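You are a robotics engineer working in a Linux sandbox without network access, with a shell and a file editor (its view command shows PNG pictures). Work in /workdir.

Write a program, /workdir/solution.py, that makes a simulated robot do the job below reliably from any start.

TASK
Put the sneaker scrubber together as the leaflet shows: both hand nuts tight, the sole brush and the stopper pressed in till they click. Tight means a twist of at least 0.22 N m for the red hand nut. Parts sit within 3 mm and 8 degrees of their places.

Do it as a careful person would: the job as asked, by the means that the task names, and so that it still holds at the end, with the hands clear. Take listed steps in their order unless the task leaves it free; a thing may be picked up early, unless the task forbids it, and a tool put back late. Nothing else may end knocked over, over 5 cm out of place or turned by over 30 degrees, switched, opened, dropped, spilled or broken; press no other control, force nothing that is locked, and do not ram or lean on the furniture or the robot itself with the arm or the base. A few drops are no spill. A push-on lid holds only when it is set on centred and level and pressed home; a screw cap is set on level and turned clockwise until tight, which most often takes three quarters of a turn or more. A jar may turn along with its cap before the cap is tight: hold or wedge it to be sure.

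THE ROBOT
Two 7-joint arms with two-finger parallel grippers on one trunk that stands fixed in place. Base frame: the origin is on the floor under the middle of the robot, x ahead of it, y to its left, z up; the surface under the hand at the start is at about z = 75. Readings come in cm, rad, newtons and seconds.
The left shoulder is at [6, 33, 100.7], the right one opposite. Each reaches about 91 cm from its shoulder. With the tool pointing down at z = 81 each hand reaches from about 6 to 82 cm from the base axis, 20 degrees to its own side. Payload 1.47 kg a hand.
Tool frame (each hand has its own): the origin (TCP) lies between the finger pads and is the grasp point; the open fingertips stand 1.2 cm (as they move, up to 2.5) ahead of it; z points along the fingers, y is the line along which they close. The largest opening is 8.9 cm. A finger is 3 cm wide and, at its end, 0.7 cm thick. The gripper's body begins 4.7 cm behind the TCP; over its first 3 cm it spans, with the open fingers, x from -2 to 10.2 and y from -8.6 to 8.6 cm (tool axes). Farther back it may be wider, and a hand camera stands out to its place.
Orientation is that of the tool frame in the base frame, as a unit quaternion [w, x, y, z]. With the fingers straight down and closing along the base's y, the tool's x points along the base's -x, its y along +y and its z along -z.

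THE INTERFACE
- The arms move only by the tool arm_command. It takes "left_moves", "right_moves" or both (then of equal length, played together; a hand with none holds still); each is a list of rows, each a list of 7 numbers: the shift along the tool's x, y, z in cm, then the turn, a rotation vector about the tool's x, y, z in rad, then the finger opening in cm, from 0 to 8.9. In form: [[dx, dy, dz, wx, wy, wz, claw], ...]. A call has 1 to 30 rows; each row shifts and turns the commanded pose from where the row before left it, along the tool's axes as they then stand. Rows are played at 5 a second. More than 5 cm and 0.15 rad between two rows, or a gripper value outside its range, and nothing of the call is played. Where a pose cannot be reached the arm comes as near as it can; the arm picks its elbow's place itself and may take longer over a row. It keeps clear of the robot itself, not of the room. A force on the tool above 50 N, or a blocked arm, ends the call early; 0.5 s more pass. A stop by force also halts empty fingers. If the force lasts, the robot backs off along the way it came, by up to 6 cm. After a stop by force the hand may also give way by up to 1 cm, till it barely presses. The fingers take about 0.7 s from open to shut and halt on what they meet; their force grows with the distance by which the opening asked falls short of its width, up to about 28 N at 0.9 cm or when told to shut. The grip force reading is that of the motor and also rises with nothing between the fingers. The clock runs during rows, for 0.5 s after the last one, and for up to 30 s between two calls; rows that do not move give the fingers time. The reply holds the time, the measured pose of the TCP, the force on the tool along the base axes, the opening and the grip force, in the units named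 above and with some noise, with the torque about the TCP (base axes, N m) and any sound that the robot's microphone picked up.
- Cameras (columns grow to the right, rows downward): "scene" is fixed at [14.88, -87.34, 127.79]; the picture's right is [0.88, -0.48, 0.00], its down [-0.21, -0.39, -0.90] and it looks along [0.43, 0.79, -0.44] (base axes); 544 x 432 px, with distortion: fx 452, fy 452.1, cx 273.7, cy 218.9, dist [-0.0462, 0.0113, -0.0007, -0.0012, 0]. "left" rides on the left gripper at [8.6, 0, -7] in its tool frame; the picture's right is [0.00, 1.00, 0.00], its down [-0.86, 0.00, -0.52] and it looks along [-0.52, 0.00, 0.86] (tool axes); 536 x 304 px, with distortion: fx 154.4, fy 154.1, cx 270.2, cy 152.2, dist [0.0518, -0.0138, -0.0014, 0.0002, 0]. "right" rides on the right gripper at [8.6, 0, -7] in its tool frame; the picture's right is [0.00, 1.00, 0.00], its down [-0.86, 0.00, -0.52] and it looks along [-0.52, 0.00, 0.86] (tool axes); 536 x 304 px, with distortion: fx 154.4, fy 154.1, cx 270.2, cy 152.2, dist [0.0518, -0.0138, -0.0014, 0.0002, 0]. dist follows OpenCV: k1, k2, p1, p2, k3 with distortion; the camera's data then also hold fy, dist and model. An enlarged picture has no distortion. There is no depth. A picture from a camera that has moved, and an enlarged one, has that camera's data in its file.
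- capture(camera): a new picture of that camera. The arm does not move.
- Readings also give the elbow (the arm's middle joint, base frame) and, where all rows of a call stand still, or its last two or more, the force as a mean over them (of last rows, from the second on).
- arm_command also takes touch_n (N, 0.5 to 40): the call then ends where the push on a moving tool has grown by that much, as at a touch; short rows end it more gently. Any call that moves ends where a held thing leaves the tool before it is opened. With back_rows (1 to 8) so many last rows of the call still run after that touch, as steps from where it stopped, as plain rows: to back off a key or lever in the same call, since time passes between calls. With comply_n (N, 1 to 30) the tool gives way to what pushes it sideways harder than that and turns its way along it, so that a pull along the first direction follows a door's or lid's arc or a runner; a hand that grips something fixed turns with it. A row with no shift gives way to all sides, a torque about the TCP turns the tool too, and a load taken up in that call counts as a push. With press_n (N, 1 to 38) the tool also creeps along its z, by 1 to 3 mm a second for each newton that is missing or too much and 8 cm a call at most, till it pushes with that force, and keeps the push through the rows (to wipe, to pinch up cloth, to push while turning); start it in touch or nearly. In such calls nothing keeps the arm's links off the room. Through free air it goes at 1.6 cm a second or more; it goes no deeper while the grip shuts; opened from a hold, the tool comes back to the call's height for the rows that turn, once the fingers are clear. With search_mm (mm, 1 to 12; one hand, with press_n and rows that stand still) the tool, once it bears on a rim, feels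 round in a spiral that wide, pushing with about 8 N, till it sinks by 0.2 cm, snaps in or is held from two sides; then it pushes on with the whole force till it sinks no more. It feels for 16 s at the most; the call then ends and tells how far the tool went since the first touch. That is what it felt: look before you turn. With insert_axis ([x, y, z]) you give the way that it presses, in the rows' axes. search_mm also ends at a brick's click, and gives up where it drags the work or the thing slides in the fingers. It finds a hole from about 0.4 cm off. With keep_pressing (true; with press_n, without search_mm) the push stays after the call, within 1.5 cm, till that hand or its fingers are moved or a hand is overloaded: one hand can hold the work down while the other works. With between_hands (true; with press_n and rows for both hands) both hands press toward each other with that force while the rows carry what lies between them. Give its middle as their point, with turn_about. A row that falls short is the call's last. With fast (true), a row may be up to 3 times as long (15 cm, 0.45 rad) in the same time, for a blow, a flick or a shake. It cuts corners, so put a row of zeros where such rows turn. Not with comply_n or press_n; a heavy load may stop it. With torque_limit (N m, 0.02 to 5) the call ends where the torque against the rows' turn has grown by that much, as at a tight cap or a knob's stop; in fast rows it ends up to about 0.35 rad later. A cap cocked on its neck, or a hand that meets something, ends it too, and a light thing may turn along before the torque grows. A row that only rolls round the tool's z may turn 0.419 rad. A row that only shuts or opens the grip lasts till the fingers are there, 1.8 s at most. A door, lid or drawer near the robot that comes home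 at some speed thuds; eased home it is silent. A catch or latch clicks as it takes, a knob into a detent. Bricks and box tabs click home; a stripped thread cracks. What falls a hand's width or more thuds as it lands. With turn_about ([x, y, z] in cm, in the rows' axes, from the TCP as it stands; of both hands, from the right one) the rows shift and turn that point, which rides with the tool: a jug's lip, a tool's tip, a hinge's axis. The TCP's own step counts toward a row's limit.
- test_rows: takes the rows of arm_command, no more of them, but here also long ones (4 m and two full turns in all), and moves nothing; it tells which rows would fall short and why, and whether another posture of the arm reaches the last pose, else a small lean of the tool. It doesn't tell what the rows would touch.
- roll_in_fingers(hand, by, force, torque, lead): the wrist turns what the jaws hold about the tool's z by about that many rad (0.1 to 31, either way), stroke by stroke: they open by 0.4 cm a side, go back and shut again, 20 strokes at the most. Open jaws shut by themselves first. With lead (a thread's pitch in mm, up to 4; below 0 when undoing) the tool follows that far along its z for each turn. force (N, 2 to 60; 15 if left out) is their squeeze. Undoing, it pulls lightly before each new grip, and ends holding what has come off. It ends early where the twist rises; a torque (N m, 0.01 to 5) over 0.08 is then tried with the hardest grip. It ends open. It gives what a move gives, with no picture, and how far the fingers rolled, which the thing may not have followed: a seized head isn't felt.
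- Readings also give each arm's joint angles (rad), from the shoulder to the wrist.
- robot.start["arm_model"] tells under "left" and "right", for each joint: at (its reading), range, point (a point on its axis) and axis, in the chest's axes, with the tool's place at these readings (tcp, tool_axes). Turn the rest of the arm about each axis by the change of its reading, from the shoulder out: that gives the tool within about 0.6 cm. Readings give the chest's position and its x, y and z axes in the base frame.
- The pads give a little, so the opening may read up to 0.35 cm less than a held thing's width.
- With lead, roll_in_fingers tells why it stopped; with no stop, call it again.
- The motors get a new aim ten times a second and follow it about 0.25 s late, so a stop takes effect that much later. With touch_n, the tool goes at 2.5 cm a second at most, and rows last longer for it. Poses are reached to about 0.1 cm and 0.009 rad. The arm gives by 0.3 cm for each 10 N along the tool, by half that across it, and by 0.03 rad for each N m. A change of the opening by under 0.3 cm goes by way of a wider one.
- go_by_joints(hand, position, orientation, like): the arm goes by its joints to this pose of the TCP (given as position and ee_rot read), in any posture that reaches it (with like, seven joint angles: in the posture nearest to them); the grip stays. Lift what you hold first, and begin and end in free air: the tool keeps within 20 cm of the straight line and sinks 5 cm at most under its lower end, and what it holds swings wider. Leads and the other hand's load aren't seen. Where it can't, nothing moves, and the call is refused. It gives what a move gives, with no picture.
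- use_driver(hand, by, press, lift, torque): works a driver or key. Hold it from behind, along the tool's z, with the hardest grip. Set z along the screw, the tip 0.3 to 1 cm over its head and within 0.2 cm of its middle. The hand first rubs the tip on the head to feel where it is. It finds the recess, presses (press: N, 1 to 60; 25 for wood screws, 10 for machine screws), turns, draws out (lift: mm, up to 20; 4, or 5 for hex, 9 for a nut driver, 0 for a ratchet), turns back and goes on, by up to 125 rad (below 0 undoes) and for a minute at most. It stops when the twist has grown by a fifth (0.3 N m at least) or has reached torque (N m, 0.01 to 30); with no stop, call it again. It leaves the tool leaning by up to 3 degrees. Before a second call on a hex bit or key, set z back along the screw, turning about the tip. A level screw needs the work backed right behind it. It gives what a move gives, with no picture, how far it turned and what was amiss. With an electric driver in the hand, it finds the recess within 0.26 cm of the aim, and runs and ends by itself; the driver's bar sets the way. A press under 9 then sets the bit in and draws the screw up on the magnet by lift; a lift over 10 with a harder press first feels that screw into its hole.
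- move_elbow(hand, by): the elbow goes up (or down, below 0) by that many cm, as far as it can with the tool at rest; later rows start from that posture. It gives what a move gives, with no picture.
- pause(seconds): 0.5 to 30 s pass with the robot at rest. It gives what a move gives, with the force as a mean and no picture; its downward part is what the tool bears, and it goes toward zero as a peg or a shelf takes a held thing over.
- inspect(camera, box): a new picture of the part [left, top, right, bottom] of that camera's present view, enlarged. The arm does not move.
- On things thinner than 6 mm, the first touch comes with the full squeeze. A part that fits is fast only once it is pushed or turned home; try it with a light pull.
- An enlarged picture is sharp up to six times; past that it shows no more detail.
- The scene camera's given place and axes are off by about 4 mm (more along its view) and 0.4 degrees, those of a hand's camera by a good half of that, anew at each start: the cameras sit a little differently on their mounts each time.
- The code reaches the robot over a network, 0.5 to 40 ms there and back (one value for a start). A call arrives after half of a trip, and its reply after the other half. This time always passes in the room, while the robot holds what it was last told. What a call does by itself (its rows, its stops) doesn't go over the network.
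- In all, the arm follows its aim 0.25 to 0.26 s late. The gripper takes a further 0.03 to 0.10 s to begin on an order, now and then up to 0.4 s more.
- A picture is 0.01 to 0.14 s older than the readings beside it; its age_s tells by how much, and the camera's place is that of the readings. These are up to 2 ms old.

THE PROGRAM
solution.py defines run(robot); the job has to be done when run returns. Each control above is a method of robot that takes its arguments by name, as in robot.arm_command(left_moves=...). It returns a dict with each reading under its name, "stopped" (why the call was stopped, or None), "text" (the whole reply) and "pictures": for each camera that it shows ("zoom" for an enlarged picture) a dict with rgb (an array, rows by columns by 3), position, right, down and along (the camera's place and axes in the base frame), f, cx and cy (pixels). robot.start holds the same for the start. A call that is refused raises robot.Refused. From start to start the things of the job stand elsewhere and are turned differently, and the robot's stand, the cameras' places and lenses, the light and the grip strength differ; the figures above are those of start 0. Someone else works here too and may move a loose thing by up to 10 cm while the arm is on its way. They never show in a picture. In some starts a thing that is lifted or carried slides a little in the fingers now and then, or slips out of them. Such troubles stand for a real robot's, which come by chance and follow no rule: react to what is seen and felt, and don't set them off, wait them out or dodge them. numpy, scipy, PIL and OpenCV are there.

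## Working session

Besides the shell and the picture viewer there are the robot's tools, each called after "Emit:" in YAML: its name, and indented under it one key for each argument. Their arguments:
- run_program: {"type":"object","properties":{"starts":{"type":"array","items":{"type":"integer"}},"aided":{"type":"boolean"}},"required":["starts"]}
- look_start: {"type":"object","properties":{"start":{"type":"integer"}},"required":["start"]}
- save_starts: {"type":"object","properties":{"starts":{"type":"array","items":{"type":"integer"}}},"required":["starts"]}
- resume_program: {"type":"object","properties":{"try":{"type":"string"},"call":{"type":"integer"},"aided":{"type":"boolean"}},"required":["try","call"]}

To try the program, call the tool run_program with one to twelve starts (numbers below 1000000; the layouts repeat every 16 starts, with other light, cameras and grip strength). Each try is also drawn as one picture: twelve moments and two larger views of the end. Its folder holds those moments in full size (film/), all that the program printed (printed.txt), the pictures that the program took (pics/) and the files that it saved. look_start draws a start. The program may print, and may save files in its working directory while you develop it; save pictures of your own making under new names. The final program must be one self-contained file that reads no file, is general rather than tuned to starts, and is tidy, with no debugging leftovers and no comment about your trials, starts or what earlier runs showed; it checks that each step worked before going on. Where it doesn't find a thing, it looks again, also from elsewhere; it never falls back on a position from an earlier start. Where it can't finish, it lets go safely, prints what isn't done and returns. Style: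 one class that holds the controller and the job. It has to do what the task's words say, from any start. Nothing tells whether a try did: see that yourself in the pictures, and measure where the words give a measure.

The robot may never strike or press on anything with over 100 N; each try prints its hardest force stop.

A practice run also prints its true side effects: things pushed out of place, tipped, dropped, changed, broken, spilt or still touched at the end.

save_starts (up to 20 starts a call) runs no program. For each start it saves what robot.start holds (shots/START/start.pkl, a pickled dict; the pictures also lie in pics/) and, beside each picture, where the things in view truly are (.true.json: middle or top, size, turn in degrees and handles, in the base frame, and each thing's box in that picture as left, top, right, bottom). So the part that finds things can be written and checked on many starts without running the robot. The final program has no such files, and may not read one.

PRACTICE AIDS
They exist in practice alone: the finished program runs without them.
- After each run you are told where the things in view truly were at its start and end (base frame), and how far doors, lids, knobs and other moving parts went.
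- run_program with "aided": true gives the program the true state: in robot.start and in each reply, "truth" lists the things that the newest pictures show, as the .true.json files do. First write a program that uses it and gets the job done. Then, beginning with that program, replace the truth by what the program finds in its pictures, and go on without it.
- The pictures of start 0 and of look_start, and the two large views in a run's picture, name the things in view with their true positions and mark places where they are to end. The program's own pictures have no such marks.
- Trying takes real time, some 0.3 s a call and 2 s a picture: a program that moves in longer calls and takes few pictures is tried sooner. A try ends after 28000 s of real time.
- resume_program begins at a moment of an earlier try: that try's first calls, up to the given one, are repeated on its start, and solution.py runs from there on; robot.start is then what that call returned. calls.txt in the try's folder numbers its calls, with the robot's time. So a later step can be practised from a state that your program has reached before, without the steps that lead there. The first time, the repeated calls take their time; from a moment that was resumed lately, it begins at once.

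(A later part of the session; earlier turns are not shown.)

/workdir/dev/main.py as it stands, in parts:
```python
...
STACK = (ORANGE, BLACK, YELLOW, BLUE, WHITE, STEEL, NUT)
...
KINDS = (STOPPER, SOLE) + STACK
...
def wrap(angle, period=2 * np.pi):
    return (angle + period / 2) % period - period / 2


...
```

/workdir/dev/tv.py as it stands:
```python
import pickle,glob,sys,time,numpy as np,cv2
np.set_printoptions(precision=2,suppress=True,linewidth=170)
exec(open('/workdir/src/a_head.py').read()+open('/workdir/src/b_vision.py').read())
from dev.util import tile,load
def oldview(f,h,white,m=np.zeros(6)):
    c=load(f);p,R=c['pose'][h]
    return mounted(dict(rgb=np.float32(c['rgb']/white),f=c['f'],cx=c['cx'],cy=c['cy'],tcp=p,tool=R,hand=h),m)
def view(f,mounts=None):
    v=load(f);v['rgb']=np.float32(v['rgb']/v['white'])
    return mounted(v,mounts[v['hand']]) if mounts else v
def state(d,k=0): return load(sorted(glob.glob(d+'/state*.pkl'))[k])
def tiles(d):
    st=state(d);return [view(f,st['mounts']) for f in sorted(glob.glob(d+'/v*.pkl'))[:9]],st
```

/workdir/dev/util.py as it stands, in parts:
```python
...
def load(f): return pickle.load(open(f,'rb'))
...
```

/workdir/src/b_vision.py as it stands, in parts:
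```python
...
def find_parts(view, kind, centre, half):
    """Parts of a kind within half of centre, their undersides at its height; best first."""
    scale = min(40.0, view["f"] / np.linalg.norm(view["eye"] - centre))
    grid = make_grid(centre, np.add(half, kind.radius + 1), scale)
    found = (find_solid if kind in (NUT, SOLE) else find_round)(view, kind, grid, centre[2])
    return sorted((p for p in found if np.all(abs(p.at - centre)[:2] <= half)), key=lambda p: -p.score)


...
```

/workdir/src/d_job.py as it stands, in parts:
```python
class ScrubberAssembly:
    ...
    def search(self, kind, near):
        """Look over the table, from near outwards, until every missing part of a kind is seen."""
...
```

View /workdir/m1.png

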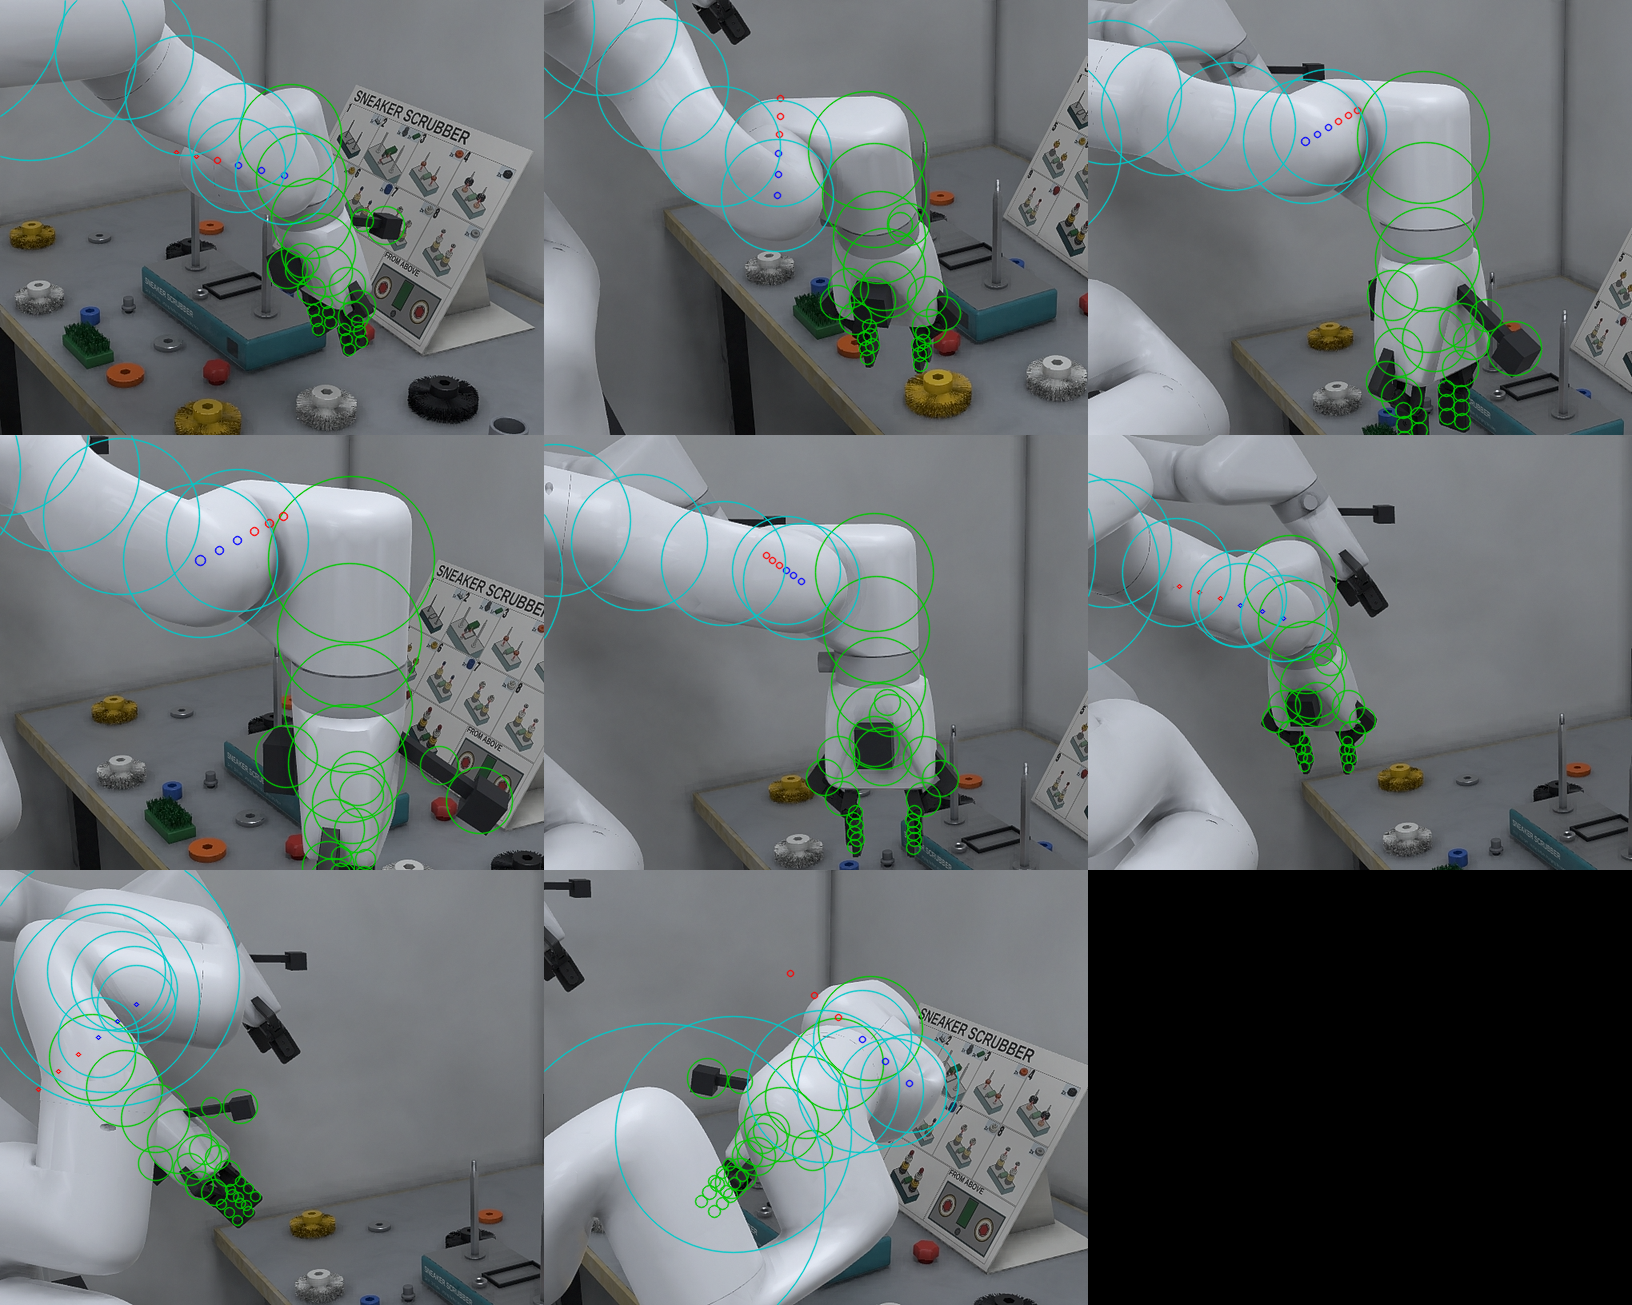

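```bash
cd /workdir && for d in runs/014*; do echo == $d; grep -n -B3 -A3 "left the tool" $d/log.txt | grep -v "^--" | cut -c1-210 | grep -v "base \[" | head -24; done
```

```text
== runs/014_start16
== runs/014_start17
== runs/014_start20
80-  300.6 #191   spot yellow brush [79.32 25.79 75.  ] [-0.15 -0.07  0.  ] yaw -15.7 score 0.63
81-  300.6 #192 route yellow brush left cost 0.7 tilt/pick/put [45.  0. 38.]
82-  303.6 #194   spot yellow brush [79.17 25.71 75.  ] [0.12 0.08 0.  ] yaw -16.0 score 0.59
83:  308.5 #197    > arm_command ['stopped in row 9 (left hand): the held thing left the tool']
84:  310.7 #197 !!! SETBACK in install stopped in row 9 (left hand): the held thing left the tool; the commanded pose is now the measured one
87-  320.6 #205 [('yellow brush', 78.0, 21.1, 0.68), ('hand nut', 42.8, 12.0, 0.93), ('hand nut', 70.3, -34.5, 0.88), ('white brush', 50.0, -23.2, 0.73), ('blue spacer', 67.9, -0.3, 0.72), ('white brush', 32.9,
89-  323.6 #208   spot yellow brush [77.97 21.11 75.  ] [-0.06  0.03  0.  ] yaw -24.3 score 0.63
90-  323.6 #209 route yellow brush left cost 0.1 tilt/pick/put [  45.  -50. -124.]
91-  326.6 #211   spot yellow brush [77.92 21.14 75.  ] [ 0.07 -0.06  0.  ] yaw -25.0 score 0.58
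92:  331.5 #214    > arm_command ['stopped in row 9 (left hand): the held thing left the tool']
93:  333.7 #214 !!! SETBACK in install stopped in row 9 (left hand): the held thing left the tool; the commanded pose is now the measured one
96-  345.5 #222 [('blue spacer', 67.9, -0.5, 0.68), ('yellow brush', 78.0, 21.3, 0.65), ('hand nut', 42.8, 12.0, 0.93), ('hand nut', 70.3, -34.5, 0.88), ('white brush', 50.0, -23.2, 0.73), ('white brush', 32.9,
== runs/014_start23
57-  241.9 #150   spot black brush [48.22 15.64 75.  ] [-0.07 -0.01  0.  ] yaw 28.5 score 0.55
58-  241.9 #151 route black brush left cost 1.1 tilt/pick/put [45. 30. 33.]
59-  244.7 #153   spot black brush [48.15 15.63 75.  ] [-0.1   0.01  0.  ] yaw 27.5 score 0.53
60:  249.7 #156    > arm_command ['stopped in row 9 (left hand): the held thing left the tool']
61:  251.8 #156 !!! SETBACK in install stopped in row 9 (left hand): the held thing left the tool; the commanded pose is now the measured one
64-  260.3 #164 [('hand nut', 56.7, 13.1, 0.83), ('steel ring', 53.0, 25.1, 0.69), ('yellow brush', 40.0, 27.4, 0.67), ('black brush', 48.4, 15.3, 0.58), ('white brush', 34.5, 9.7, 0.55), ('hand nut', 62.4, -25
87-  329.0 #209   spot yellow brush [39.98 27.41 75.  ] [ 0.1  -0.01  0.  ] yaw 23.0 score 0.63
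88-  329.0 #210 route yellow brush left cost 1.0 tilt/pick/put [45. 80. 29.]
89-  331.9 #212   spot yellow brush [40.08 27.4  75.  ] [-0.08 -0.05  0.  ] yaw 23.8 score 0.62
90:  336.7 #215    > arm_command ['stopped in row 7 (left hand): the held thing left the tool']
91:  338.5 #215 !!! SETBACK in install stopped in row 7 (left hand): the held thing left the tool; the commanded pose is now the measured one
94-  347.8 #223 [('white brush', 34.6, 9.6, 0.74), ('yellow brush', 40.3, 27.4, 0.64), ('hand nut', 56.7, 13.1, 0.83), ('steel ring', 53.0, 25.1, 0.69), ('hand nut', 62.4, -25.3, 0.88), ('white brush', 50.9, -3
== runs/014_start25
== runs/014_start27
== runs/014_start28
== runs/014_start30
130-  450.6 #297   spot steel ring [ 71.47 -30.34  75.  ] [-0.07 -0.07  0.  ] yaw -13.7 score 0.52
131-  450.6 #298 route steel ring right cost -0.6 tilt/pick/put [45. 10. 54.]
132-  453.4 #300   spot steel ring [ 71.39 -30.41  75.  ] [-0.07  0.01  0.  ] yaw -14.7 score 0.54
133:  458.1 #303    > arm_command ['stopped in row 8 (right hand): the held thing left the tool']
134:  460.1 #303 !!! SETBACK in install stopped in row 8 (right hand): the held thing left the tool; the commanded pose is now the measured one
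137-  468.7 #311 [('hand nut', 77.8, -16.0, 0.93), ('steel ring', 70.9, -29.7, 0.6), ('hand nut', 42.1, 4.3, 0.93), ('steel ring', 71.7, 18.1, 0.71)]
```

```bash
cd /workdir && tail -32 runs/014_start30/log.txt | cut -c1-230; echo; tail -22 runs/014_start25/log.txt | cut -c1-230; sed -n 1,3p runs/014_start25/calls.txt | cut -c1-300
```

```text
  489.3 #325   thread [ 0.05 -0.05 92.8 ] F [-1.8 -0.3  3.3] w 3.95 q [-0.09  0.44  0.14  1.67  0.85  1.04 -1.82]
  492.7 #329   spot steel ring [ 66.58 -16.74  92.8 ] [ 0.08 -0.03  0.  ] yaw -29.2 score 0.43
  496.0 #331 DONE steel ring
          fit_base [ 0.04 -0.06  0.06] 82.0
  496.0 #333 route steel ring left cost 1.6 tilt/pick/put [ 45. -20.  -9.]
  498.9 #335   spot steel ring [71.66 18.13 75.  ] [-0.06  0.17  0.  ] yaw 19.7 score 0.63
  498.9 #336 route steel ring left cost 1.0 tilt/pick/put [ 45. -20. -10.]
  501.8 #338   spot steel ring [71.6 18.3 75. ] [-0.02  0.03  0.  ] yaw 19.6 score 0.52
  511.8 #343   spot steel ring [66.38  1.66 95.86] [0.07 0.05 0.  ] yaw -29.6 score 0.36
  513.1 #344   line_up [-0.14  0.02 95.33] F [ 0.3 -0.9 -0.5] w 3.99 q [ 0.7   0.32 -0.25  1.9  -0.71  0.23  0.96]
  513.1 #345    > arm_command ['stopped in row 13 (left hand): TOUCH']
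  516.6 #345   thread [-0.06  0.01 92.81] F [ 0.  -1.   0.6] w 3.99 q [ 0.73  0.36 -0.3   1.92 -0.78  0.17  1.04]
  519.5 #349   spot steel ring [66.59  1.66 92.8 ] [-0.05  0.02  0.  ] yaw -29.2 score 0.45
  522.2 #351 DONE steel ring
          fit_base [ 0.07 -0.03  0.12] 83.0
  522.2 #353 route hand nut right cost -0.1 tilt/pick/put [ 45. -10. -40.]
  525.7 #355   spot hand nut [42.07  4.27 75.  ] [-0.02 -0.04  0.  ] yaw 92.1 score 0.93
  525.7 #356 route hand nut right cost -0.8 tilt/pick/put [ 45. -10. -40.]
  528.6 #358   spot hand nut [42.05  4.23 75.  ] [-0.13  0.06  0.  ] yaw 91.4 score 0.95
  539.3 #363   spot hand nut [ 66.53 -16.57  96.03] [-0.21  0.02  0.  ] yaw 130.5 score 0.41
  540.6 #364   line_up [-0.03  0.16 95.52] F [-0.8 -0.1 -0.1] w 3.32 q [-1.59 -0.89  1.73  1.83  0.29  0.7   0.95]
  540.6 #365    > arm_command ['stopped in row 6 (right hand): TOUCH']
  544.0 #367   spot hand nut [ 66.54 -16.89  96.01] [-0.19  0.07  0.  ] yaw 125.9 score 0.43
  545.3 #368   line_up [-0.02 -0.12 95.53] F [-0.6 -0.3  0.5] w 3.32 q [-1.58 -0.9   1.73  1.83  0.29  0.7   0.95]
  545.3 #369    > arm_command ['stopped in row 6 (right hand): TOUCH']
  547.1 #369   thread [ 0.02 -0.05 94.3 ] F [-0.7  0.1 -0.1] w 3.32 q [-1.59 -0.91  1.75  1.85  0.3   0.67  0.95]
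  549.8 #373   spot hand nut [ 66.58 -16.74  94.4 ] [-0.09  0.06  0.  ] yaw 1.6 score 0.95
  552.8 #376 route hand nut right cost 9.5 tilt/pick/put [   0.  105. -135.]
  728.5 #435    > arm_command ['stopped in row 18 (right hand): the torque grew by the amount asked']
  734.4 #437    > arm_command ['right hand out of reach, approached as far as the arm can: row 25 (row 25: joint 7 at its end (1 is at the shoulder); short by 0.0 cm and 0.122 rad)']
  739.9 #437 !!! SETBACK in screw a pose was out of reach
  740.6 #439    > arm_command ['right hand out of reach, approached as far as the arm can: row 1 (row 1: joint 7 at its end (1 is at the shoulder); short by 1.7 cm and 0.0 rad)']

  730.8 #428    > arm_command ['stopped in row 20 (right hand): the torque grew by the amount asked']
  740.9 #432    > arm_command ['stopped in row 3 (right hand): the torque grew by the amount asked']
  743.8 #434   screw [-0.04  0.06 98.62] F [ 0.3 -0.7 -1.3] w 4.64 q [ 0.09  0.36  0.28  1.45 -0.1   1.35 -1.65]
  748.5 #436 DONE hand nut
          fit_base [-0.03 -0.08 -0.06] 80.0
  748.5 #438 route hand nut left cost 1.3 tilt/pick/put [45. 10. 10.]
  752.1 #440   spot hand nut [ 47.24 -10.02  75.  ] [-0.12  0.05  0.  ] yaw 173.2 score 0.87
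  752.1 #441 route hand nut left cost 0.4 tilt/pick/put [45. 10. 10.]
  755.0 #443   spot hand nut [47.13 -9.98 75.  ] [ 0.03 -0.01  0.  ] yaw 173.8 score 0.91
  764.9 #448   spot hand nut [60.98  3.19 96.04] [ 0.04 -0.15  0.  ] yaw 173.5 score 0.48
  766.3 #449   line_up [ 0.04 -0.03 95.54] F [-0.5 -0.3  0.4] w 3.3 q [-1.32 -0.68  1.78  2.02  0.22  0.39  0.71]
  766.3 #450    > arm_command ['stopped in row 6 (left hand): TOUCH']
  769.5 #452   spot hand nut [60.94  3.26 95.96] [ 0.04 -0.13  0.  ] yaw 180.0 score 0.54
  770.9 #453   line_up [-0.08  0.04 95.5 ] F [-1.2  0.3 -0.6] w 3.3 q [-1.31 -0.69  1.77  2.03  0.22  0.38  0.71]
  770.9 #454    > arm_command ['stopped in row 6 (left hand): TOUCH']
  772.7 #454   thread [-0.06 -0.03 94.32] F [ 0.  -0.1 -0.4] w 3.3 q [-1.33 -0.7   1.8   2.04  0.23  0.36  0.72]
  775.5 #458   spot hand nut [61.01  3.21 94.4 ] [-0.  -0.1  0. ] yaw 173.8 score 0.93
  778.6 #461 route hand nut left cost 10.5 tilt/pick/put [   0.   45. -195.]
  953.7 #520    > arm_command ['stopped in row 22 (left hand): the torque grew by the amount asked']
  964.3 #524    > arm_command ['stopped in row 3 (left hand): the torque grew by the amount asked']
  967.9 #526   screw [ 0.14  0.11 98.52] F [ 0.  -0.5  0.2] w 4.61 q [ 0.02  0.69  0.81  1.11 -0.48  1.52  1.38]
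  971.2 #528 DONE hand nut
1 1.3 s arm_command
2 5.3 s go_by_joints
3 6.5 s arm_command
```

```bash
cd /workdir && cat > dev/stats.py <<'E'
import sys,re,glob,collections,numpy as np
np.set_printoptions(precision=2,suppress=True,linewidth=200)
S=collections.defaultdict(list);T=collections.defaultdict(list)
for d in sys.argv[1:]:
    n=0
    for l in open(d+'/log.txt'):
        if ' route ' in l: kind=re.search(r'route (.*) (left|right)',l).group(1)
        m=re.search(r'#(\d+)\s+spot (.*?) \[(.*?)\] (.*)',l)
        if m:
            z=float(m.group(3).split()[2]);k=m.group(2)
            ph='table' if z==75 else 'hand' if z>95.2 or (k in('stopper','sole brush') and z>81) else 'seat'
            r=re.match(r'\[(.*?)\] yaw (\S+) score (\S+)',m.group(4))
            S[ph,k].append((float(r.group(3)),np.hypot(*map(float,r.group(1).split()[:2])),d[5:8]+d[14:]+':'+m.group(1)) if r else (0,0,d[5:8]+d[14:]+':'+m.group(1)))
        m=re.search(r'(thread|press) \[(.*?)\]',l)
        if m: T[kind].append(float(m.group(2).split()[2]))
for k in sorted(S):
    a=sorted(S[k]);print(k,len(a),'med %.2f'%np.median([x[0] for x in a]),'low',[(x[0],x[2]) for x in a[:3]],'off',np.sort([x[1] for x in a])[-3:])
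for k in T: print(k,np.percentile(T[k],[0,10,50,90,100]))
E
python3 -m dev.stats runs/014*
```

```text
('hand', 'black brush') 16 med 0.49 low [(0.41, '01430:137'), (0.42, '01428:156'), (0.46, '01425:136')] off [0.09 0.09 0.13]
('hand', 'blue spacer') 11 med 0.53 low [(0.49, '01430:221'), (0.51, '01423:269'), (0.52, '01417:241')] off [0.07 0.07 0.08]
('hand', 'hand nut') 9 med 0.43 low [(0.37, '01425:360'), (0.37, '01423:393'), (0.41, '01430:363')] off [0.18 0.2  0.21]
('hand', 'orange ring') 16 med 0.56 low [(0.49, '01416:94'), (0.51, '01430:95'), (0.53, '01428:114')] off [0.08 0.11 0.13]
('hand', 'sole brush') 8 med 0.69 low [(0.45, '01416:74'), (0.64, '01417:74'), (0.66, '01430:75')] off [0.24 0.26 0.3 ]
('hand', 'steel ring') 9 med 0.38 low [(0.33, '01416:304'), (0.36, '01423:373'), (0.36, '01430:343')] off [0.08 0.09 0.09]
('hand', 'stopper') 8 med 0.45 low [(0.37, '01423:54'), (0.37, '01420:54'), (0.38, '01416:54')] off [0.09 0.1  0.15]
('hand', 'white brush') 10 med 0.42 low [(0.35, '01416:283'), (0.36, '01425:297'), (0.37, '01417:283')] off [0.07 0.08 0.12]
('hand', 'yellow brush') 15 med 0.51 low [(0.47, '01416:178'), (0.48, '01416:199'), (0.48, '01425:178')] off [0.08 0.09 0.11]
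('seat', 'black brush') 16 med 0.42 low [(0.38, '01427:164'), (0.39, '01416:143'), (0.39, '01417:164')] off [0.09 0.09 0.12]
('seat', 'blue spacer') 11 med 0.50 low [(0.47, '01423:297'), (0.48, '01425:241'), (0.48, '01425:262')] off [0.05 0.05 0.07]
('seat', 'hand nut') 7 med 0.91 low [(0.76, '01416:352'), (0.89, '01416:459'), (0.9, '01423:399')] off [0.1  0.11 0.13]
('seat', 'orange ring') 16 med 0.44 low [(0.39, '01428:121'), (0.41, '01430:102'), (0.41, '01417:101')] off [0.06 0.09 0.15]
('seat', 'sole brush') 8 med 0.92 low [(0.89, '01420:80'), (0.91, '01430:81'), (0.92, '01416:80')] off [0.12 0.15 0.15]
('seat', 'steel ring') 9 med 0.43 low [(0.39, '01423:379'), (0.39, '01425:325'), (0.4, '01416:311')] off [0.07 0.09 0.09]
('seat', 'stopper') 8 med 0.60 low [(0.56, '01430:61'), (0.59, '01416:60'), (0.6, '01428:59')] off [0.08 0.09 0.1 ]
('seat', 'white brush') 10 med 0.58 low [(0.54, '01417:290'), (0.55, '01425:304'), (0.56, '01416:290')] off [0.06 0.07 0.09]
('seat', 'yellow brush') 15 med 0.50 low [(0.47, '01417:206'), (0.47, '01425:206'), (0.49, '01430:186')] off [0.07 0.07 0.08]
('table', 'black brush') 34 med 0.56 low [(0.44, '01427:152'), (0.45, '01430:132'), (0.45, '01428:130')] off [0.15 0.15 0.16]
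('table', 'blue spacer') 32 med 0.62 low [(0, '01423:250'), (0, '01425:215'), (0.56, '01423:285')] off [0.11 0.15 0.16]
('table', 'hand nut') 14 med 0.88 low [(0.85, '01425:352'), (0.85, '01423:385'), (0.85, '01423:473')] off [0.13 0.14 0.15]
('table', 'orange ring') 32 med 0.67 low [(0.59, '01417:110'), (0.62, '01430:90'), (0.62, '01416:89')] off [0.15 0.2  0.22]
('table', 'sole brush') 16 med 0.95 low [(0.89, '01416:69'), (0.9, '01425:69'), (0.92, '01427:69')] off [0.19 0.22 0.24]
('table', 'steel ring') 20 med 0.55 low [(0.47, '01416:299'), (0.49, '01425:313'), (0.51, '01423:348')] off [0.14 0.18 0.2 ]
('table', 'stopper') 16 med 0.57 low [(0.47, '01423:49'), (0.49, '01427:49'), (0.49, '01425:49')] off [0.12 0.13 0.16]
('table', 'white brush') 20 med 0.64 low [(0.58, '01423:327'), (0.59, '01417:278'), (0.61, '01416:278')] off [0.13 0.15 0.16]
('table', 'yellow brush') 42 med 0.63 low [(0, '01428:193'), (0.55, '01428:172'), (0.58, '01416:194')] off [0.14 0.16 0.17]
stopper [80.07 80.07 80.09 80.11 80.12]
sole brush [79.98 79.99 80.   80.02 80.02]
orange ring [82.42 82.43 82.51 82.57 82.59]
black brush [81.36 81.38 81.4  81.41 81.42]
yellow brush [84.55 84.57 84.61 84.63 84.63]
blue spacer [87.77 87.78 87.79 87.8  87.8 ]
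white brush [89.58 89.58 89.59 89.6  89.62]
steel ring [92.76 92.78 92.8  92.81 92.82]
hand nut [94.29 94.29 94.31 94.33 94.34]
```

```bash
cd /workdir && cat > dev/rescore.py <<'E'
import collections
exec(open('dev/tv.py').read())
src=open('src/b_vision.py').read()
K={k.name:k for k in KINDS}
items=[]
for f in sorted(glob.glob(sys.argv[1]+'/s0*.pkl')):
    name,pt,a=load(f);z=pt[2]
    ph='table' if z==75 else 'hand' if z>95.2 or (name in('stopper','sole brush') and z>81) else 'seat'
    if ph=='table': ph='hover' if a[0]>2 else 'low'
    items.append((f,K[name],pt,a[0],ph))
ref={}
for var in sys.argv[2:]:
    s=src
    for rep in var.split(';'):
        if rep: a,b=rep.split('=>');assert a in s;s=s.replace(a,b)
    exec(s);S=collections.defaultdict(list);N=collections.defaultdict(list)
    for f,k,pt,w,ph in items:
        v=view(f.replace('/s0','/v0'));r=find_parts(v,k,pt,w);r=r[0] if r else None
        q=ref.setdefault(f,r)
        S[ph,k.name].append((r.score,np.linalg.norm(r.at-pt),np.linalg.norm(r.at-q.at) if q else 0,abs(np.degrees(wrap(r.yaw-q.yaw,np.pi/3))) if q and k.fold else 0) if r else (0,0,0,0))
        if ph=='seat' and k in STACK[:-1]:
            n=STACK[STACK.index(k)+1];r=find_parts(v,n,np.append(pt[:2],n.seat),0.6);N[n.name].append(r[0].score if r else 0)
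    print('==',var,{k:round(max(v),2) for k,v in N.items()})
    for k in K:
        print(f'{k:13s}',*[f'| {ph} {a[:,0].min():.2f} {np.median(a[:,0]):.2f} off {np.median(a[:,1]):.2f} d {a[:,2].max():.2f} {a[:,3].max():.1f}' for ph in('hover','low','hand','seat') for a in [np.array(S[ph,k])] if len(a)])
E
python3 -m dev.rescore 'runs/014*' '' 'min(40.0=>min(24.0' 'min(40.0=>min(24.0;0.025 ** 2=>0.015 ** 2' 'min(40.0=>min(18.0;(saturation > 0.2)=>(saturation > 0.4)'
```

```text
==  {'black brush': 0, 'yellow brush': 0, 'blue spacer': 0, 'white brush': 0, 'steel ring': 0, 'hand nut': 0}
stopper       | hover 0.58 0.60 off 0.11 d 0.00 0.0 | low 0.47 0.52 off 0.04 d 0.00 0.0 | hand 0.37 0.44 off 0.07 d 0.00 0.0 | seat 0.56 0.60 off 0.05 d 0.00 0.0
sole brush    | hover 0.93 0.95 off 0.14 d 0.00 0.0 | low 0.89 0.95 off 0.13 d 0.00 0.0 | hand 0.45 0.69 off 0.21 d 0.00 0.0 | seat 0.89 0.92 off 0.09 d 0.00 0.0
orange ring   | hover 0.67 0.70 off 0.08 d 0.00 0.0 | low 0.59 0.64 off 0.07 d 0.00 0.0 | hand 0.49 0.55 off 0.05 d 0.00 0.0 | seat 0.39 0.44 off 0.05 d 0.00 0.0
black brush   | hover 0.55 0.58 off 0.08 d 0.00 0.0 | low 0.44 0.52 off 0.08 d 0.00 0.0 | hand 0.41 0.49 off 0.04 d 0.00 0.0 | seat 0.38 0.42 off 0.03 d 0.00 0.0
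yellow brush  | hover 0.61 0.63 off 0.08 d 0.00 0.0 | low 0.00 0.62 off 0.09 d 0.00 0.0 | hand 0.47 0.51 off 0.04 d 0.00 0.0 | seat 0.47 0.50 off 0.05 d 0.00 0.0
blue spacer   | hover 0.63 0.65 off 0.08 d 0.00 0.0 | low 0.00 0.58 off 0.09 d 0.00 0.0 | hand 0.49 0.53 off 0.03 d 0.00 0.0 | seat 0.47 0.50 off 0.04 d 0.00 0.0
white brush   | hover 0.63 0.66 off 0.10 d 0.00 0.0 | low 0.58 0.62 off 0.07 d 0.00 0.0 | hand 0.35 0.43 off 0.04 d 0.00 0.0 | seat 0.54 0.58 off 0.04 d 0.00 0.0
steel ring    | hover 0.52 0.60 off 0.10 d 0.00 0.0 | low 0.47 0.54 off 0.06 d 0.00 0.0 | hand 0.33 0.38 off 0.06 d 0.00 0.0 | seat 0.39 0.43 off 0.05 d 0.00 0.0
hand nut      | hover 0.85 0.87 off 0.12 d 0.00 0.0 | low 0.88 0.89 off 0.04 d 0.00 0.0 | hand 0.37 0.43 off 0.16 d 0.00 0.0 | seat 0.76 0.91 off 0.07 d 0.00 0.0
== min(40.0=>min(24.0 {'black brush': 0, 'yellow brush': 0, 'blue spacer': 0, 'white brush': 0, 'steel ring': 0, 'hand nut': 0}
stopper       | hover 0.59 0.60 off 0.11 d 0.00 0.0 | low 0.44 0.52 off 0.04 d 0.04 0.0 | hand 0.00 0.35 off 0.03 d 0.02 0.0 | seat 0.57 0.60 off 0.05 d 0.00 0.0
sole brush    | hover 0.93 0.95 off 0.14 d 0.00 0.0 | low 0.89 0.95 off 0.13 d 0.00 0.0 | hand 0.45 0.69 off 0.21 d 0.00 0.0 | seat 0.89 0.92 off 0.09 d 0.00 0.0
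orange ring   | hover 0.67 0.70 off 0.08 d 0.00 0.0 | low 0.63 0.66 off 0.07 d 0.01 0.4 | hand 0.50 0.56 off 0.05 d 0.02 0.8 | seat 0.40 0.45 off 0.05 d 0.05 14.3
black brush   | hover 0.55 0.58 off 0.08 d 0.00 0.0 | low 0.44 0.52 off 0.08 d 0.00 0.0 | hand 0.41 0.49 off 0.04 d 0.00 0.0 | seat 0.38 0.42 off 0.03 d 0.00 0.0
yellow brush  | hover 0.61 0.63 off 0.08 d 0.00 0.0 | low 0.00 0.62 off 0.09 d 0.00 0.3 | hand 0.46 0.50 off 0.04 d 0.00 0.5 | seat 0.47 0.50 off 0.05 d 0.00 0.0
blue spacer   | hover 0.64 0.65 off 0.08 d 0.00 0.2 | low 0.00 0.58 off 0.08 d 0.01 0.6 | hand 0.47 0.54 off 0.04 d 0.01 0.6 | seat 0.46 0.48 off 0.04 d 0.02 1.1
white brush   | hover 0.63 0.66 off 0.10 d 0.00 0.0 | low 0.59 0.62 off 0.06 d 0.00 0.4 | hand 0.35 0.42 off 0.04 d 0.01 1.0 | seat 0.54 0.58 off 0.04 d 0.00 0.0
steel ring    | hover 0.52 0.60 off 0.10 d 0.00 0.1 | low 0.47 0.56 off 0.05 d 0.08 0.4 | hand 0.34 0.38 off 0.05 d 0.03 0.9 | seat 0.38 0.43 off 0.05 d 0.01 2.0
hand nut      | hover 0.85 0.87 off 0.11 d 0.02 0.0 | low 0.86 0.89 off 0.05 d 0.02 0.0 | hand 0.36 0.43 off 0.17 d 0.07 0.0 | seat 0.74 0.91 off 0.08 d 0.01 0.0
== min(40.0=>min(24.0;0.025 ** 2=>0.015 ** 2 {'black brush': 0, 'yellow brush': 0, 'blue spacer': 0, 'white brush': 0, 'steel ring': 0, 'hand nut': 0}
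stopper       | hover 0.60 0.61 off 0.11 d 0.01 0.0 | low 0.38 0.52 off 0.06 d 0.39 0.0 | hand 0.00 0.00 off 0.00 d 0.00 0.0 | seat 0.57 0.61 off 0.05 d 0.00 0.0
sole brush    | hover 0.93 0.95 off 0.14 d 0.00 0.0 | low 0.89 0.95 off 0.13 d 0.00 0.0 | hand 0.45 0.69 off 0.21 d 0.00 0.0 | seat 0.89 0.92 off 0.09 d 0.00 0.0
orange ring   | hover 0.67 0.70 off 0.08 d 0.00 0.0 | low 0.59 0.64 off 0.07 d 0.01 0.4 | hand 0.46 0.51 off 0.05 d 0.02 0.8 | seat 0.39 0.44 off 0.05 d 0.49 8.7
black brush   | hover 0.53 0.56 off 0.08 d 0.00 0.3 | low 0.40 0.49 off 0.08 d 0.00 0.2 | hand 0.35 0.41 off 0.05 d 0.00 0.4 | seat 0.36 0.40 off 0.04 d 0.00 0.8
yellow brush  | hover 0.60 0.62 off 0.08 d 0.00 0.0 | low 0.00 0.59 off 0.09 d 0.00 0.3 | hand 0.40 0.43 off 0.05 d 0.00 0.3 | seat 0.44 0.47 off 0.05 d 0.00 0.5
blue spacer   | hover 0.63 0.64 off 0.08 d 0.00 0.2 | low 0.00 0.55 off 0.08 d 0.01 0.6 | hand 0.40 0.47 off 0.04 d 0.02 0.6 | seat 0.38 0.42 off 0.03 d 0.03 1.5
white brush   | hover 0.63 0.66 off 0.10 d 0.00 0.0 | low 0.56 0.61 off 0.06 d 0.00 0.4 | hand 0.00 0.35 off 0.04 d 0.01 1.1 | seat 0.49 0.54 off 0.04 d 0.00 0.1
steel ring    | hover 0.49 0.59 off 0.10 d 0.00 0.1 | low 0.42 0.51 off 0.06 d 0.09 0.4 | hand 0.00 0.34 off 0.05 d 0.02 1.0 | seat 0.33 0.40 off 0.05 d 0.02 2.0
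hand nut      | hover 0.85 0.87 off 0.11 d 0.02 0.0 | low 0.86 0.89 off 0.05 d 0.02 0.0 | hand 0.36 0.43 off 0.17 d 0.07 0.0 | seat 0.74 0.91 off 0.08 d 0.01 0.0
== min(40.0=>min(18.0;(saturation > 0.2)=>(saturation > 0.4) {'black brush': 0, 'yellow brush': 0, 'blue spacer': 0, 'white brush': 0, 'steel ring': 0, 'hand nut': 0}
stopper       | hover 0.58 0.59 off 0.11 d 0.01 0.0 | low 0.40 0.52 off 0.06 d 0.08 0.0 | hand 0.00 0.00 off 0.00 d 0.26 0.0 | seat 0.58 0.60 off 0.06 d 0.01 0.0
sole brush    | hover 0.00 0.57 off 0.12 d 0.65 2.1 | low 0.00 0.84 off 0.11 d 0.16 1.0 | hand 0.78 0.86 off 0.17 d 0.20 7.1 | seat 0.00 0.89 off 0.08 d 0.07 0.4
orange ring   | hover 0.70 0.73 off 0.09 d 0.01 0.5 | low 0.65 0.69 off 0.07 d 0.01 1.0 | hand 0.52 0.56 off 0.06 d 0.02 0.9 | seat 0.42 0.46 off 0.05 d 0.08 10.0
black brush   | hover 0.55 0.58 off 0.08 d 0.00 0.0 | low 0.43 0.51 off 0.08 d 0.02 1.1 | hand 0.40 0.47 off 0.05 d 0.01 0.9 | seat 0.38 0.42 off 0.04 d 0.01 2.8
yellow brush  | hover 0.61 0.63 off 0.08 d 0.00 0.0 | low 0.00 0.61 off 0.08 d 0.01 1.0 | hand 0.44 0.47 off 0.04 d 0.01 0.7 | seat 0.48 0.51 off 0.05 d 0.01 1.4
blue spacer   | hover 0.66 0.68 off 0.08 d 0.01 0.5 | low 0.00 0.60 off 0.08 d 0.02 1.4 | hand 0.46 0.53 off 0.05 d 0.02 0.6 | seat 0.43 0.47 off 0.05 d 0.04 1.4
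white brush   | hover 0.63 0.66 off 0.10 d 0.00 0.0 | low 0.59 0.63 off 0.06 d 0.01 0.7 | hand 0.33 0.39 off 0.04 d 0.01 2.5 | seat 0.55 0.58 off 0.04 d 0.01 0.5
steel ring    | hover 0.54 0.63 off 0.10 d 0.01 0.3 | low 0.46 0.56 off 0.05 d 0.06 0.5 | hand 0.33 0.37 off 0.05 d 0.03 1.4 | seat 0.38 0.43 off 0.05 d 0.02 2.1
hand nut      | hover 0.90 0.91 off 0.10 d 0.03 0.0 | low 0.90 0.91 off 0.04 d 0.03 0.0 | hand 0.82 0.92 off 0.12 d 0.15 0.0 | seat 0.92 0.93 off 0.08 d 0.16 0.0
```

```bash
cd /workdir && python3 -m dev.show 014_start16 4 0.8 304 311 283 54 143 014_start25:360 014_start28:121 014_start30:137 74 014_start27:152 014_start23:49 299; python3 -m dev.rescore 'runs/014*' '0.025 ** 2=>0.035 ** 2;(score > 0.3)=>(score > 0.15)' '1 - 2 * correlate(abs=>1 - 1.3 * correlate(abs;(score > 0.3)=>(score > 0.15)' 
```

```text
== 0.025 ** 2=>0.035 ** 2;(score > 0.3)=>(score > 0.15) {'black brush': 0, 'yellow brush': 0, 'blue spacer': 0, 'white brush': 0, 'steel ring': 0.19, 'hand nut': 0}
stopper       | hover 0.55 0.57 off 0.11 d 0.00 0.0 | low 0.44 0.50 off 0.04 d 0.00 0.0 | hand 0.42 0.48 off 0.07 d 0.00 0.0 | seat 0.56 0.59 off 0.05 d 0.00 0.0
sole brush    | hover 0.93 0.95 off 0.14 d 0.00 0.0 | low 0.89 0.95 off 0.13 d 0.00 0.0 | hand 0.45 0.69 off 0.21 d 0.00 0.0 | seat 0.89 0.92 off 0.09 d 0.00 0.0
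orange ring   | hover 0.67 0.70 off 0.08 d 0.00 0.0 | low 0.60 0.64 off 0.07 d 0.00 0.0 | hand 0.49 0.56 off 0.05 d 0.00 0.0 | seat 0.39 0.45 off 0.05 d 0.00 0.0
black brush   | hover 0.55 0.58 off 0.08 d 0.00 0.0 | low 0.45 0.53 off 0.08 d 0.00 0.0 | hand 0.44 0.52 off 0.04 d 0.00 0.0 | seat 0.38 0.43 off 0.03 d 0.00 0.0
yellow brush  | hover 0.61 0.63 off 0.08 d 0.00 0.0 | low 0.00 0.62 off 0.09 d 0.00 0.0 | hand 0.49 0.54 off 0.04 d 0.00 0.0 | seat 0.48 0.51 off 0.05 d 0.00 0.0
blue spacer   | hover 0.63 0.64 off 0.08 d 0.00 0.0 | low 0.00 0.57 off 0.09 d 0.00 0.0 | hand 0.51 0.55 off 0.03 d 0.00 0.0 | seat 0.48 0.51 off 0.04 d 0.00 0.0
white brush   | hover 0.63 0.66 off 0.10 d 0.00 0.0 | low 0.59 0.62 off 0.07 d 0.00 0.0 | hand 0.37 0.45 off 0.04 d 0.00 0.0 | seat 0.56 0.60 off 0.04 d 0.00 0.0
steel ring    | hover 0.53 0.60 off 0.10 d 0.00 0.0 | low 0.46 0.54 off 0.05 d 0.00 0.0 | hand 0.34 0.38 off 0.06 d 0.00 0.0 | seat 0.39 0.42 off 0.05 d 0.00 0.0
hand nut      | hover 0.85 0.87 off 0.12 d 0.00 0.0 | low 0.88 0.89 off 0.04 d 0.00 0.0 | hand 0.37 0.43 off 0.16 d 0.00 0.0 | seat 0.76 0.91 off 0.07 d 0.00 0.0
== 1 - 2 * correlate(abs=>1 - 1.3 * correlate(abs;(score > 0.3)=>(score > 0.15) {'black brush': 0, 'yellow brush': 0, 'blue spacer': 0, 'white brush': 0, 'steel ring': 0.21, 'hand nut': 0}
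stopper       | hover 0.58 0.60 off 0.11 d 0.01 0.0 | low 0.47 0.52 off 0.04 d 0.00 0.0 | hand 0.44 0.49 off 0.07 d 0.00 0.0 | seat 0.57 0.60 off 0.05 d 0.00 0.0
sole brush    | hover 0.93 0.95 off 0.14 d 0.00 0.0 | low 0.89 0.95 off 0.13 d 0.00 0.0 | hand 0.45 0.69 off 0.21 d 0.00 0.0 | seat 0.89 0.92 off 0.09 d 0.00 0.0
orange ring   | hover 0.68 0.71 off 0.08 d 0.00 0.0 | low 0.60 0.64 off 0.07 d 0.00 0.0 | hand 0.50 0.57 off 0.05 d 0.00 0.1 | seat 0.41 0.46 off 0.05 d 0.03 12.7
black brush   | hover 0.55 0.58 off 0.08 d 0.00 0.2 | low 0.45 0.54 off 0.08 d 0.00 0.2 | hand 0.46 0.55 off 0.04 d 0.00 0.3 | seat 0.40 0.44 off 0.03 d 0.01 1.3
yellow brush  | hover 0.61 0.64 off 0.08 d 0.00 0.0 | low 0.00 0.63 off 0.09 d 0.00 0.1 | hand 0.52 0.56 off 0.04 d 0.00 0.2 | seat 0.50 0.53 off 0.05 d 0.00 0.5
blue spacer   | hover 0.64 0.65 off 0.08 d 0.00 0.0 | low 0.00 0.59 off 0.09 d 0.00 0.1 | hand 0.52 0.56 off 0.03 d 0.00 0.0 | seat 0.49 0.52 off 0.04 d 0.00 0.3
white brush   | hover 0.63 0.66 off 0.10 d 0.00 0.0 | low 0.59 0.62 off 0.07 d 0.00 0.2 | hand 0.38 0.47 off 0.04 d 0.00 0.3 | seat 0.57 0.61 off 0.04 d 0.00 0.1
steel ring    | hover 0.53 0.61 off 0.10 d 0.00 0.0 | low 0.48 0.54 off 0.06 d 0.00 0.0 | hand 0.35 0.39 off 0.06 d 0.00 0.2 | seat 0.40 0.43 off 0.05 d 0.00 0.7
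hand nut      | hover 0.85 0.87 off 0.12 d 0.00 0.0 | low 0.88 0.89 off 0.04 d 0.00 0.0 | hand 0.37 0.43 off 0.16 d 0.00 0.0 | seat 0.76 0.91 off 0.07 d 0.00 0.0
```

View /workdir/m1.png

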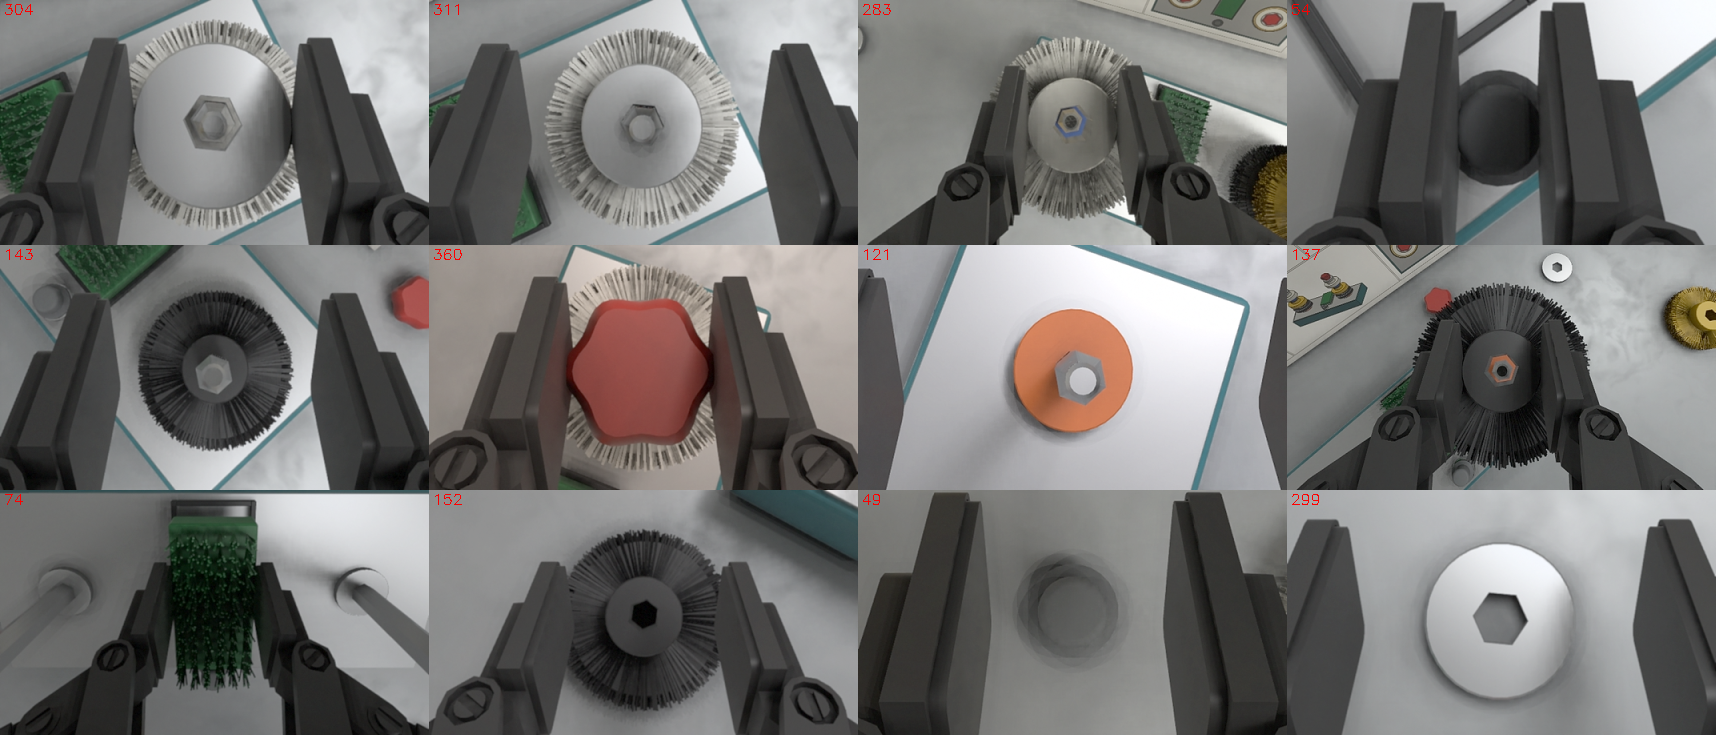

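```bash
cd /workdir && for d in runs/014_start16 runs/014_start23 runs/014_start25; do grep -A12 "route hand nut.*\[ *45" $d/log.txt | grep -E "line_up|TOUCH|thread" | cut -c1-120|uniq; done; grep -E "route|SETBACK|TOUCH|snap" runs/014_start16/log.txt | cut -c1-150 | head -30; ls runs/014_start16 | grep -v pkl; ls dev
```

```text
  762.0 #454   line_up [ 0.02  0.01 95.48] F [ 0.  -0.3  0.3] w 3.35 q [-1.75 -0.88  1.98  1.56  0.27  0.61  0.81]
  762.0 #455    > arm_command ['stopped in row 6 (left hand): TOUCH']
  763.9 #455   thread [-0.06 -0.03 94.31] F [ 0.1 -0.7  0. ] w 3.35 q [-1.75 -0.9   1.98  1.57  0.28  0.59  0.82]
  592.4 #394   line_up [-0.12  0.02 95.52] F [ 0.  -0.7 -0.6] w 3.39 q [ 0.09  0.01 -0.14  2.1   0.79  1.34 -2.1 ]
  592.4 #395    > arm_command ['stopped in row 6 (right hand): TOUCH']
  594.5 #395   thread [ 0.01 -0.08 94.29] F [0.5 0.6 0.5] w 3.39 q [ 0.09  0.03 -0.14  2.11  0.8   1.32 -2.13]
  810.1 #482   line_up [-0.1   0.04 95.51] F [0.2 0.2 0.4] w 3.41 q [-0.7  -0.8   1.42  2.38  1.27  0.38 -0.48]
  810.1 #483    > arm_command ['stopped in row 6 (left hand): TOUCH']
  812.0 #483   thread [-0.02 -0.01 94.32] F [1.2 0.1 0.9] w 3.35 q [-0.72 -0.78  1.46  2.38  1.31  0.34 -0.51]
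  544.4 #361   line_up [ 0.05  0.01 95.47] F [ 0.1  0.  -0.3] w 3.38 q [-1.66 -1.04  1.72  1.52  0.25  1.28  1.42]
  544.4 #362    > arm_command ['stopped in row 6 (right hand): TOUCH']
  546.3 #362   thread [-0.04 -0.02 94.34] F [ 0.  -0.7  0.2] w 3.38 q [-1.65 -1.05  1.73  1.54  0.26  1.26  1.43]
  766.3 #449   line_up [ 0.04 -0.03 95.54] F [-0.5 -0.3  0.4] w 3.3 q [-1.32 -0.68  1.78  2.02  0.22  0.39  0.71]
  766.3 #450    > arm_command ['stopped in row 6 (left hand): TOUCH']
  770.9 #453   line_up [-0.08  0.04 95.5 ] F [-1.2  0.3 -0.6] w 3.3 q [-1.31 -0.69  1.77  2.03  0.22  0.38  0.71]
  770.9 #454    > arm_command ['stopped in row 6 (left hand): TOUCH']
  772.7 #454   thread [-0.06 -0.03 94.32] F [ 0.  -0.1 -0.4] w 3.3 q [-1.33 -0.7   1.8   2.04  0.23  0.36  0.72]
   68.6 #44 route stopper right cost 2.1 tilt/pick/put [ 45. -70. -40.]
   71.7 #47 route stopper right cost 1.1 tilt/pick/put [ 45. -70. -40.]
   86.0 #56    > arm_command ['heard: snap']
   97.5 #64 route sole brush right cost 7.6 tilt/pick/put [15. 68. -5.]
  100.4 #67 route sole brush right cost 7.1 tilt/pick/put [15. 69. -5.]
  118.0 #76    > arm_command ['heard: snap', 'stopped in row 17 (right hand): TOUCH']
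  129.6 #84 route orange ring right cost 0.7 tilt/pick/put [ 45. -40. -58.]
  132.0 #87 route orange ring right cost -0.0 tilt/pick/put [ 45. -40. -58.]
  162.4 #105 route orange ring left cost 1.8 tilt/pick/put [ 45. -60. -46.]
  165.4 #108 route orange ring left cost 0.7 tilt/pick/put [ 45. -60. -45.]
  195.0 #126 route black brush right cost 0.4 tilt/pick/put [ 45. -10.  44.]
  197.8 #129 route black brush right cost -0.2 tilt/pick/put [ 45. -10.  44.]
  216.3 #139    > arm_command ['stopped in row 24 (right hand): TOUCH']
  228.1 #147 route black brush left cost 1.6 tilt/pick/put [ 45. -60. -66.]
  230.9 #150 route black brush left cost 0.6 tilt/pick/put [ 45. -60. -63.]
  261.4 #168 route yellow brush right cost 0.5 tilt/pick/put [ 45. -80. -46.]
  264.9 #171 route yellow brush right cost -0.3 tilt/pick/put [ 45. -80. -45.]
  295.0 #189 route yellow brush left cost 1.8 tilt/pick/put [45. 60. 26.]
  297.8 #192 route yellow brush left cost 1.0 tilt/pick/put [45. 60. 26.]
  328.7 #210 route blue spacer right cost 0.3 tilt/pick/put [45. 60. 62.]
  331.6 #213 route blue spacer right cost -0.8 tilt/pick/put [45. 60. 62.]
  358.6 #231 route blue spacer left cost 1.5 tilt/pick/put [45. 20. 24.]
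  361.9 #234 route blue spacer left cost 0.6 tilt/pick/put [45. 20. 23.]
  390.4 #252 route white brush right cost 0.3 tilt/pick/put [45. 50. 50.]
  393.1 #255 route white brush right cost -0.7 tilt/pick/put [45. 50. 49.]
  419.2 #273 route white brush left cost 1.8 tilt/pick/put [45. 70. 14.]
  422.2 #276 route white brush left cost 0.8 tilt/pick/put [45. 70. 15.]
  449.2 #294 route steel ring right cost 0.4 tilt/pick/put [ 45. -60. -31.]
  452.0 #297 route steel ring right cost -0.4 tilt/pick/put [ 45. -60. -30.]
  477.2 #315 route steel ring left cost 2.7 tilt/pick/put [45. 70. 15.]
calls.txt
film
film.png
log.txt
pics
printed.txt
solution.py
cal.py
cal_inc.py
e1.py
e2.py
e3.py
e4.py
e5.py
e6.py
e7.py
e8.py
hook.py
kin.py
lib0.py
main.py
rescore.py
show.py
stats.py
tp.py
tv.py
util.py
why.py
wr.py
x_wrist.py
```

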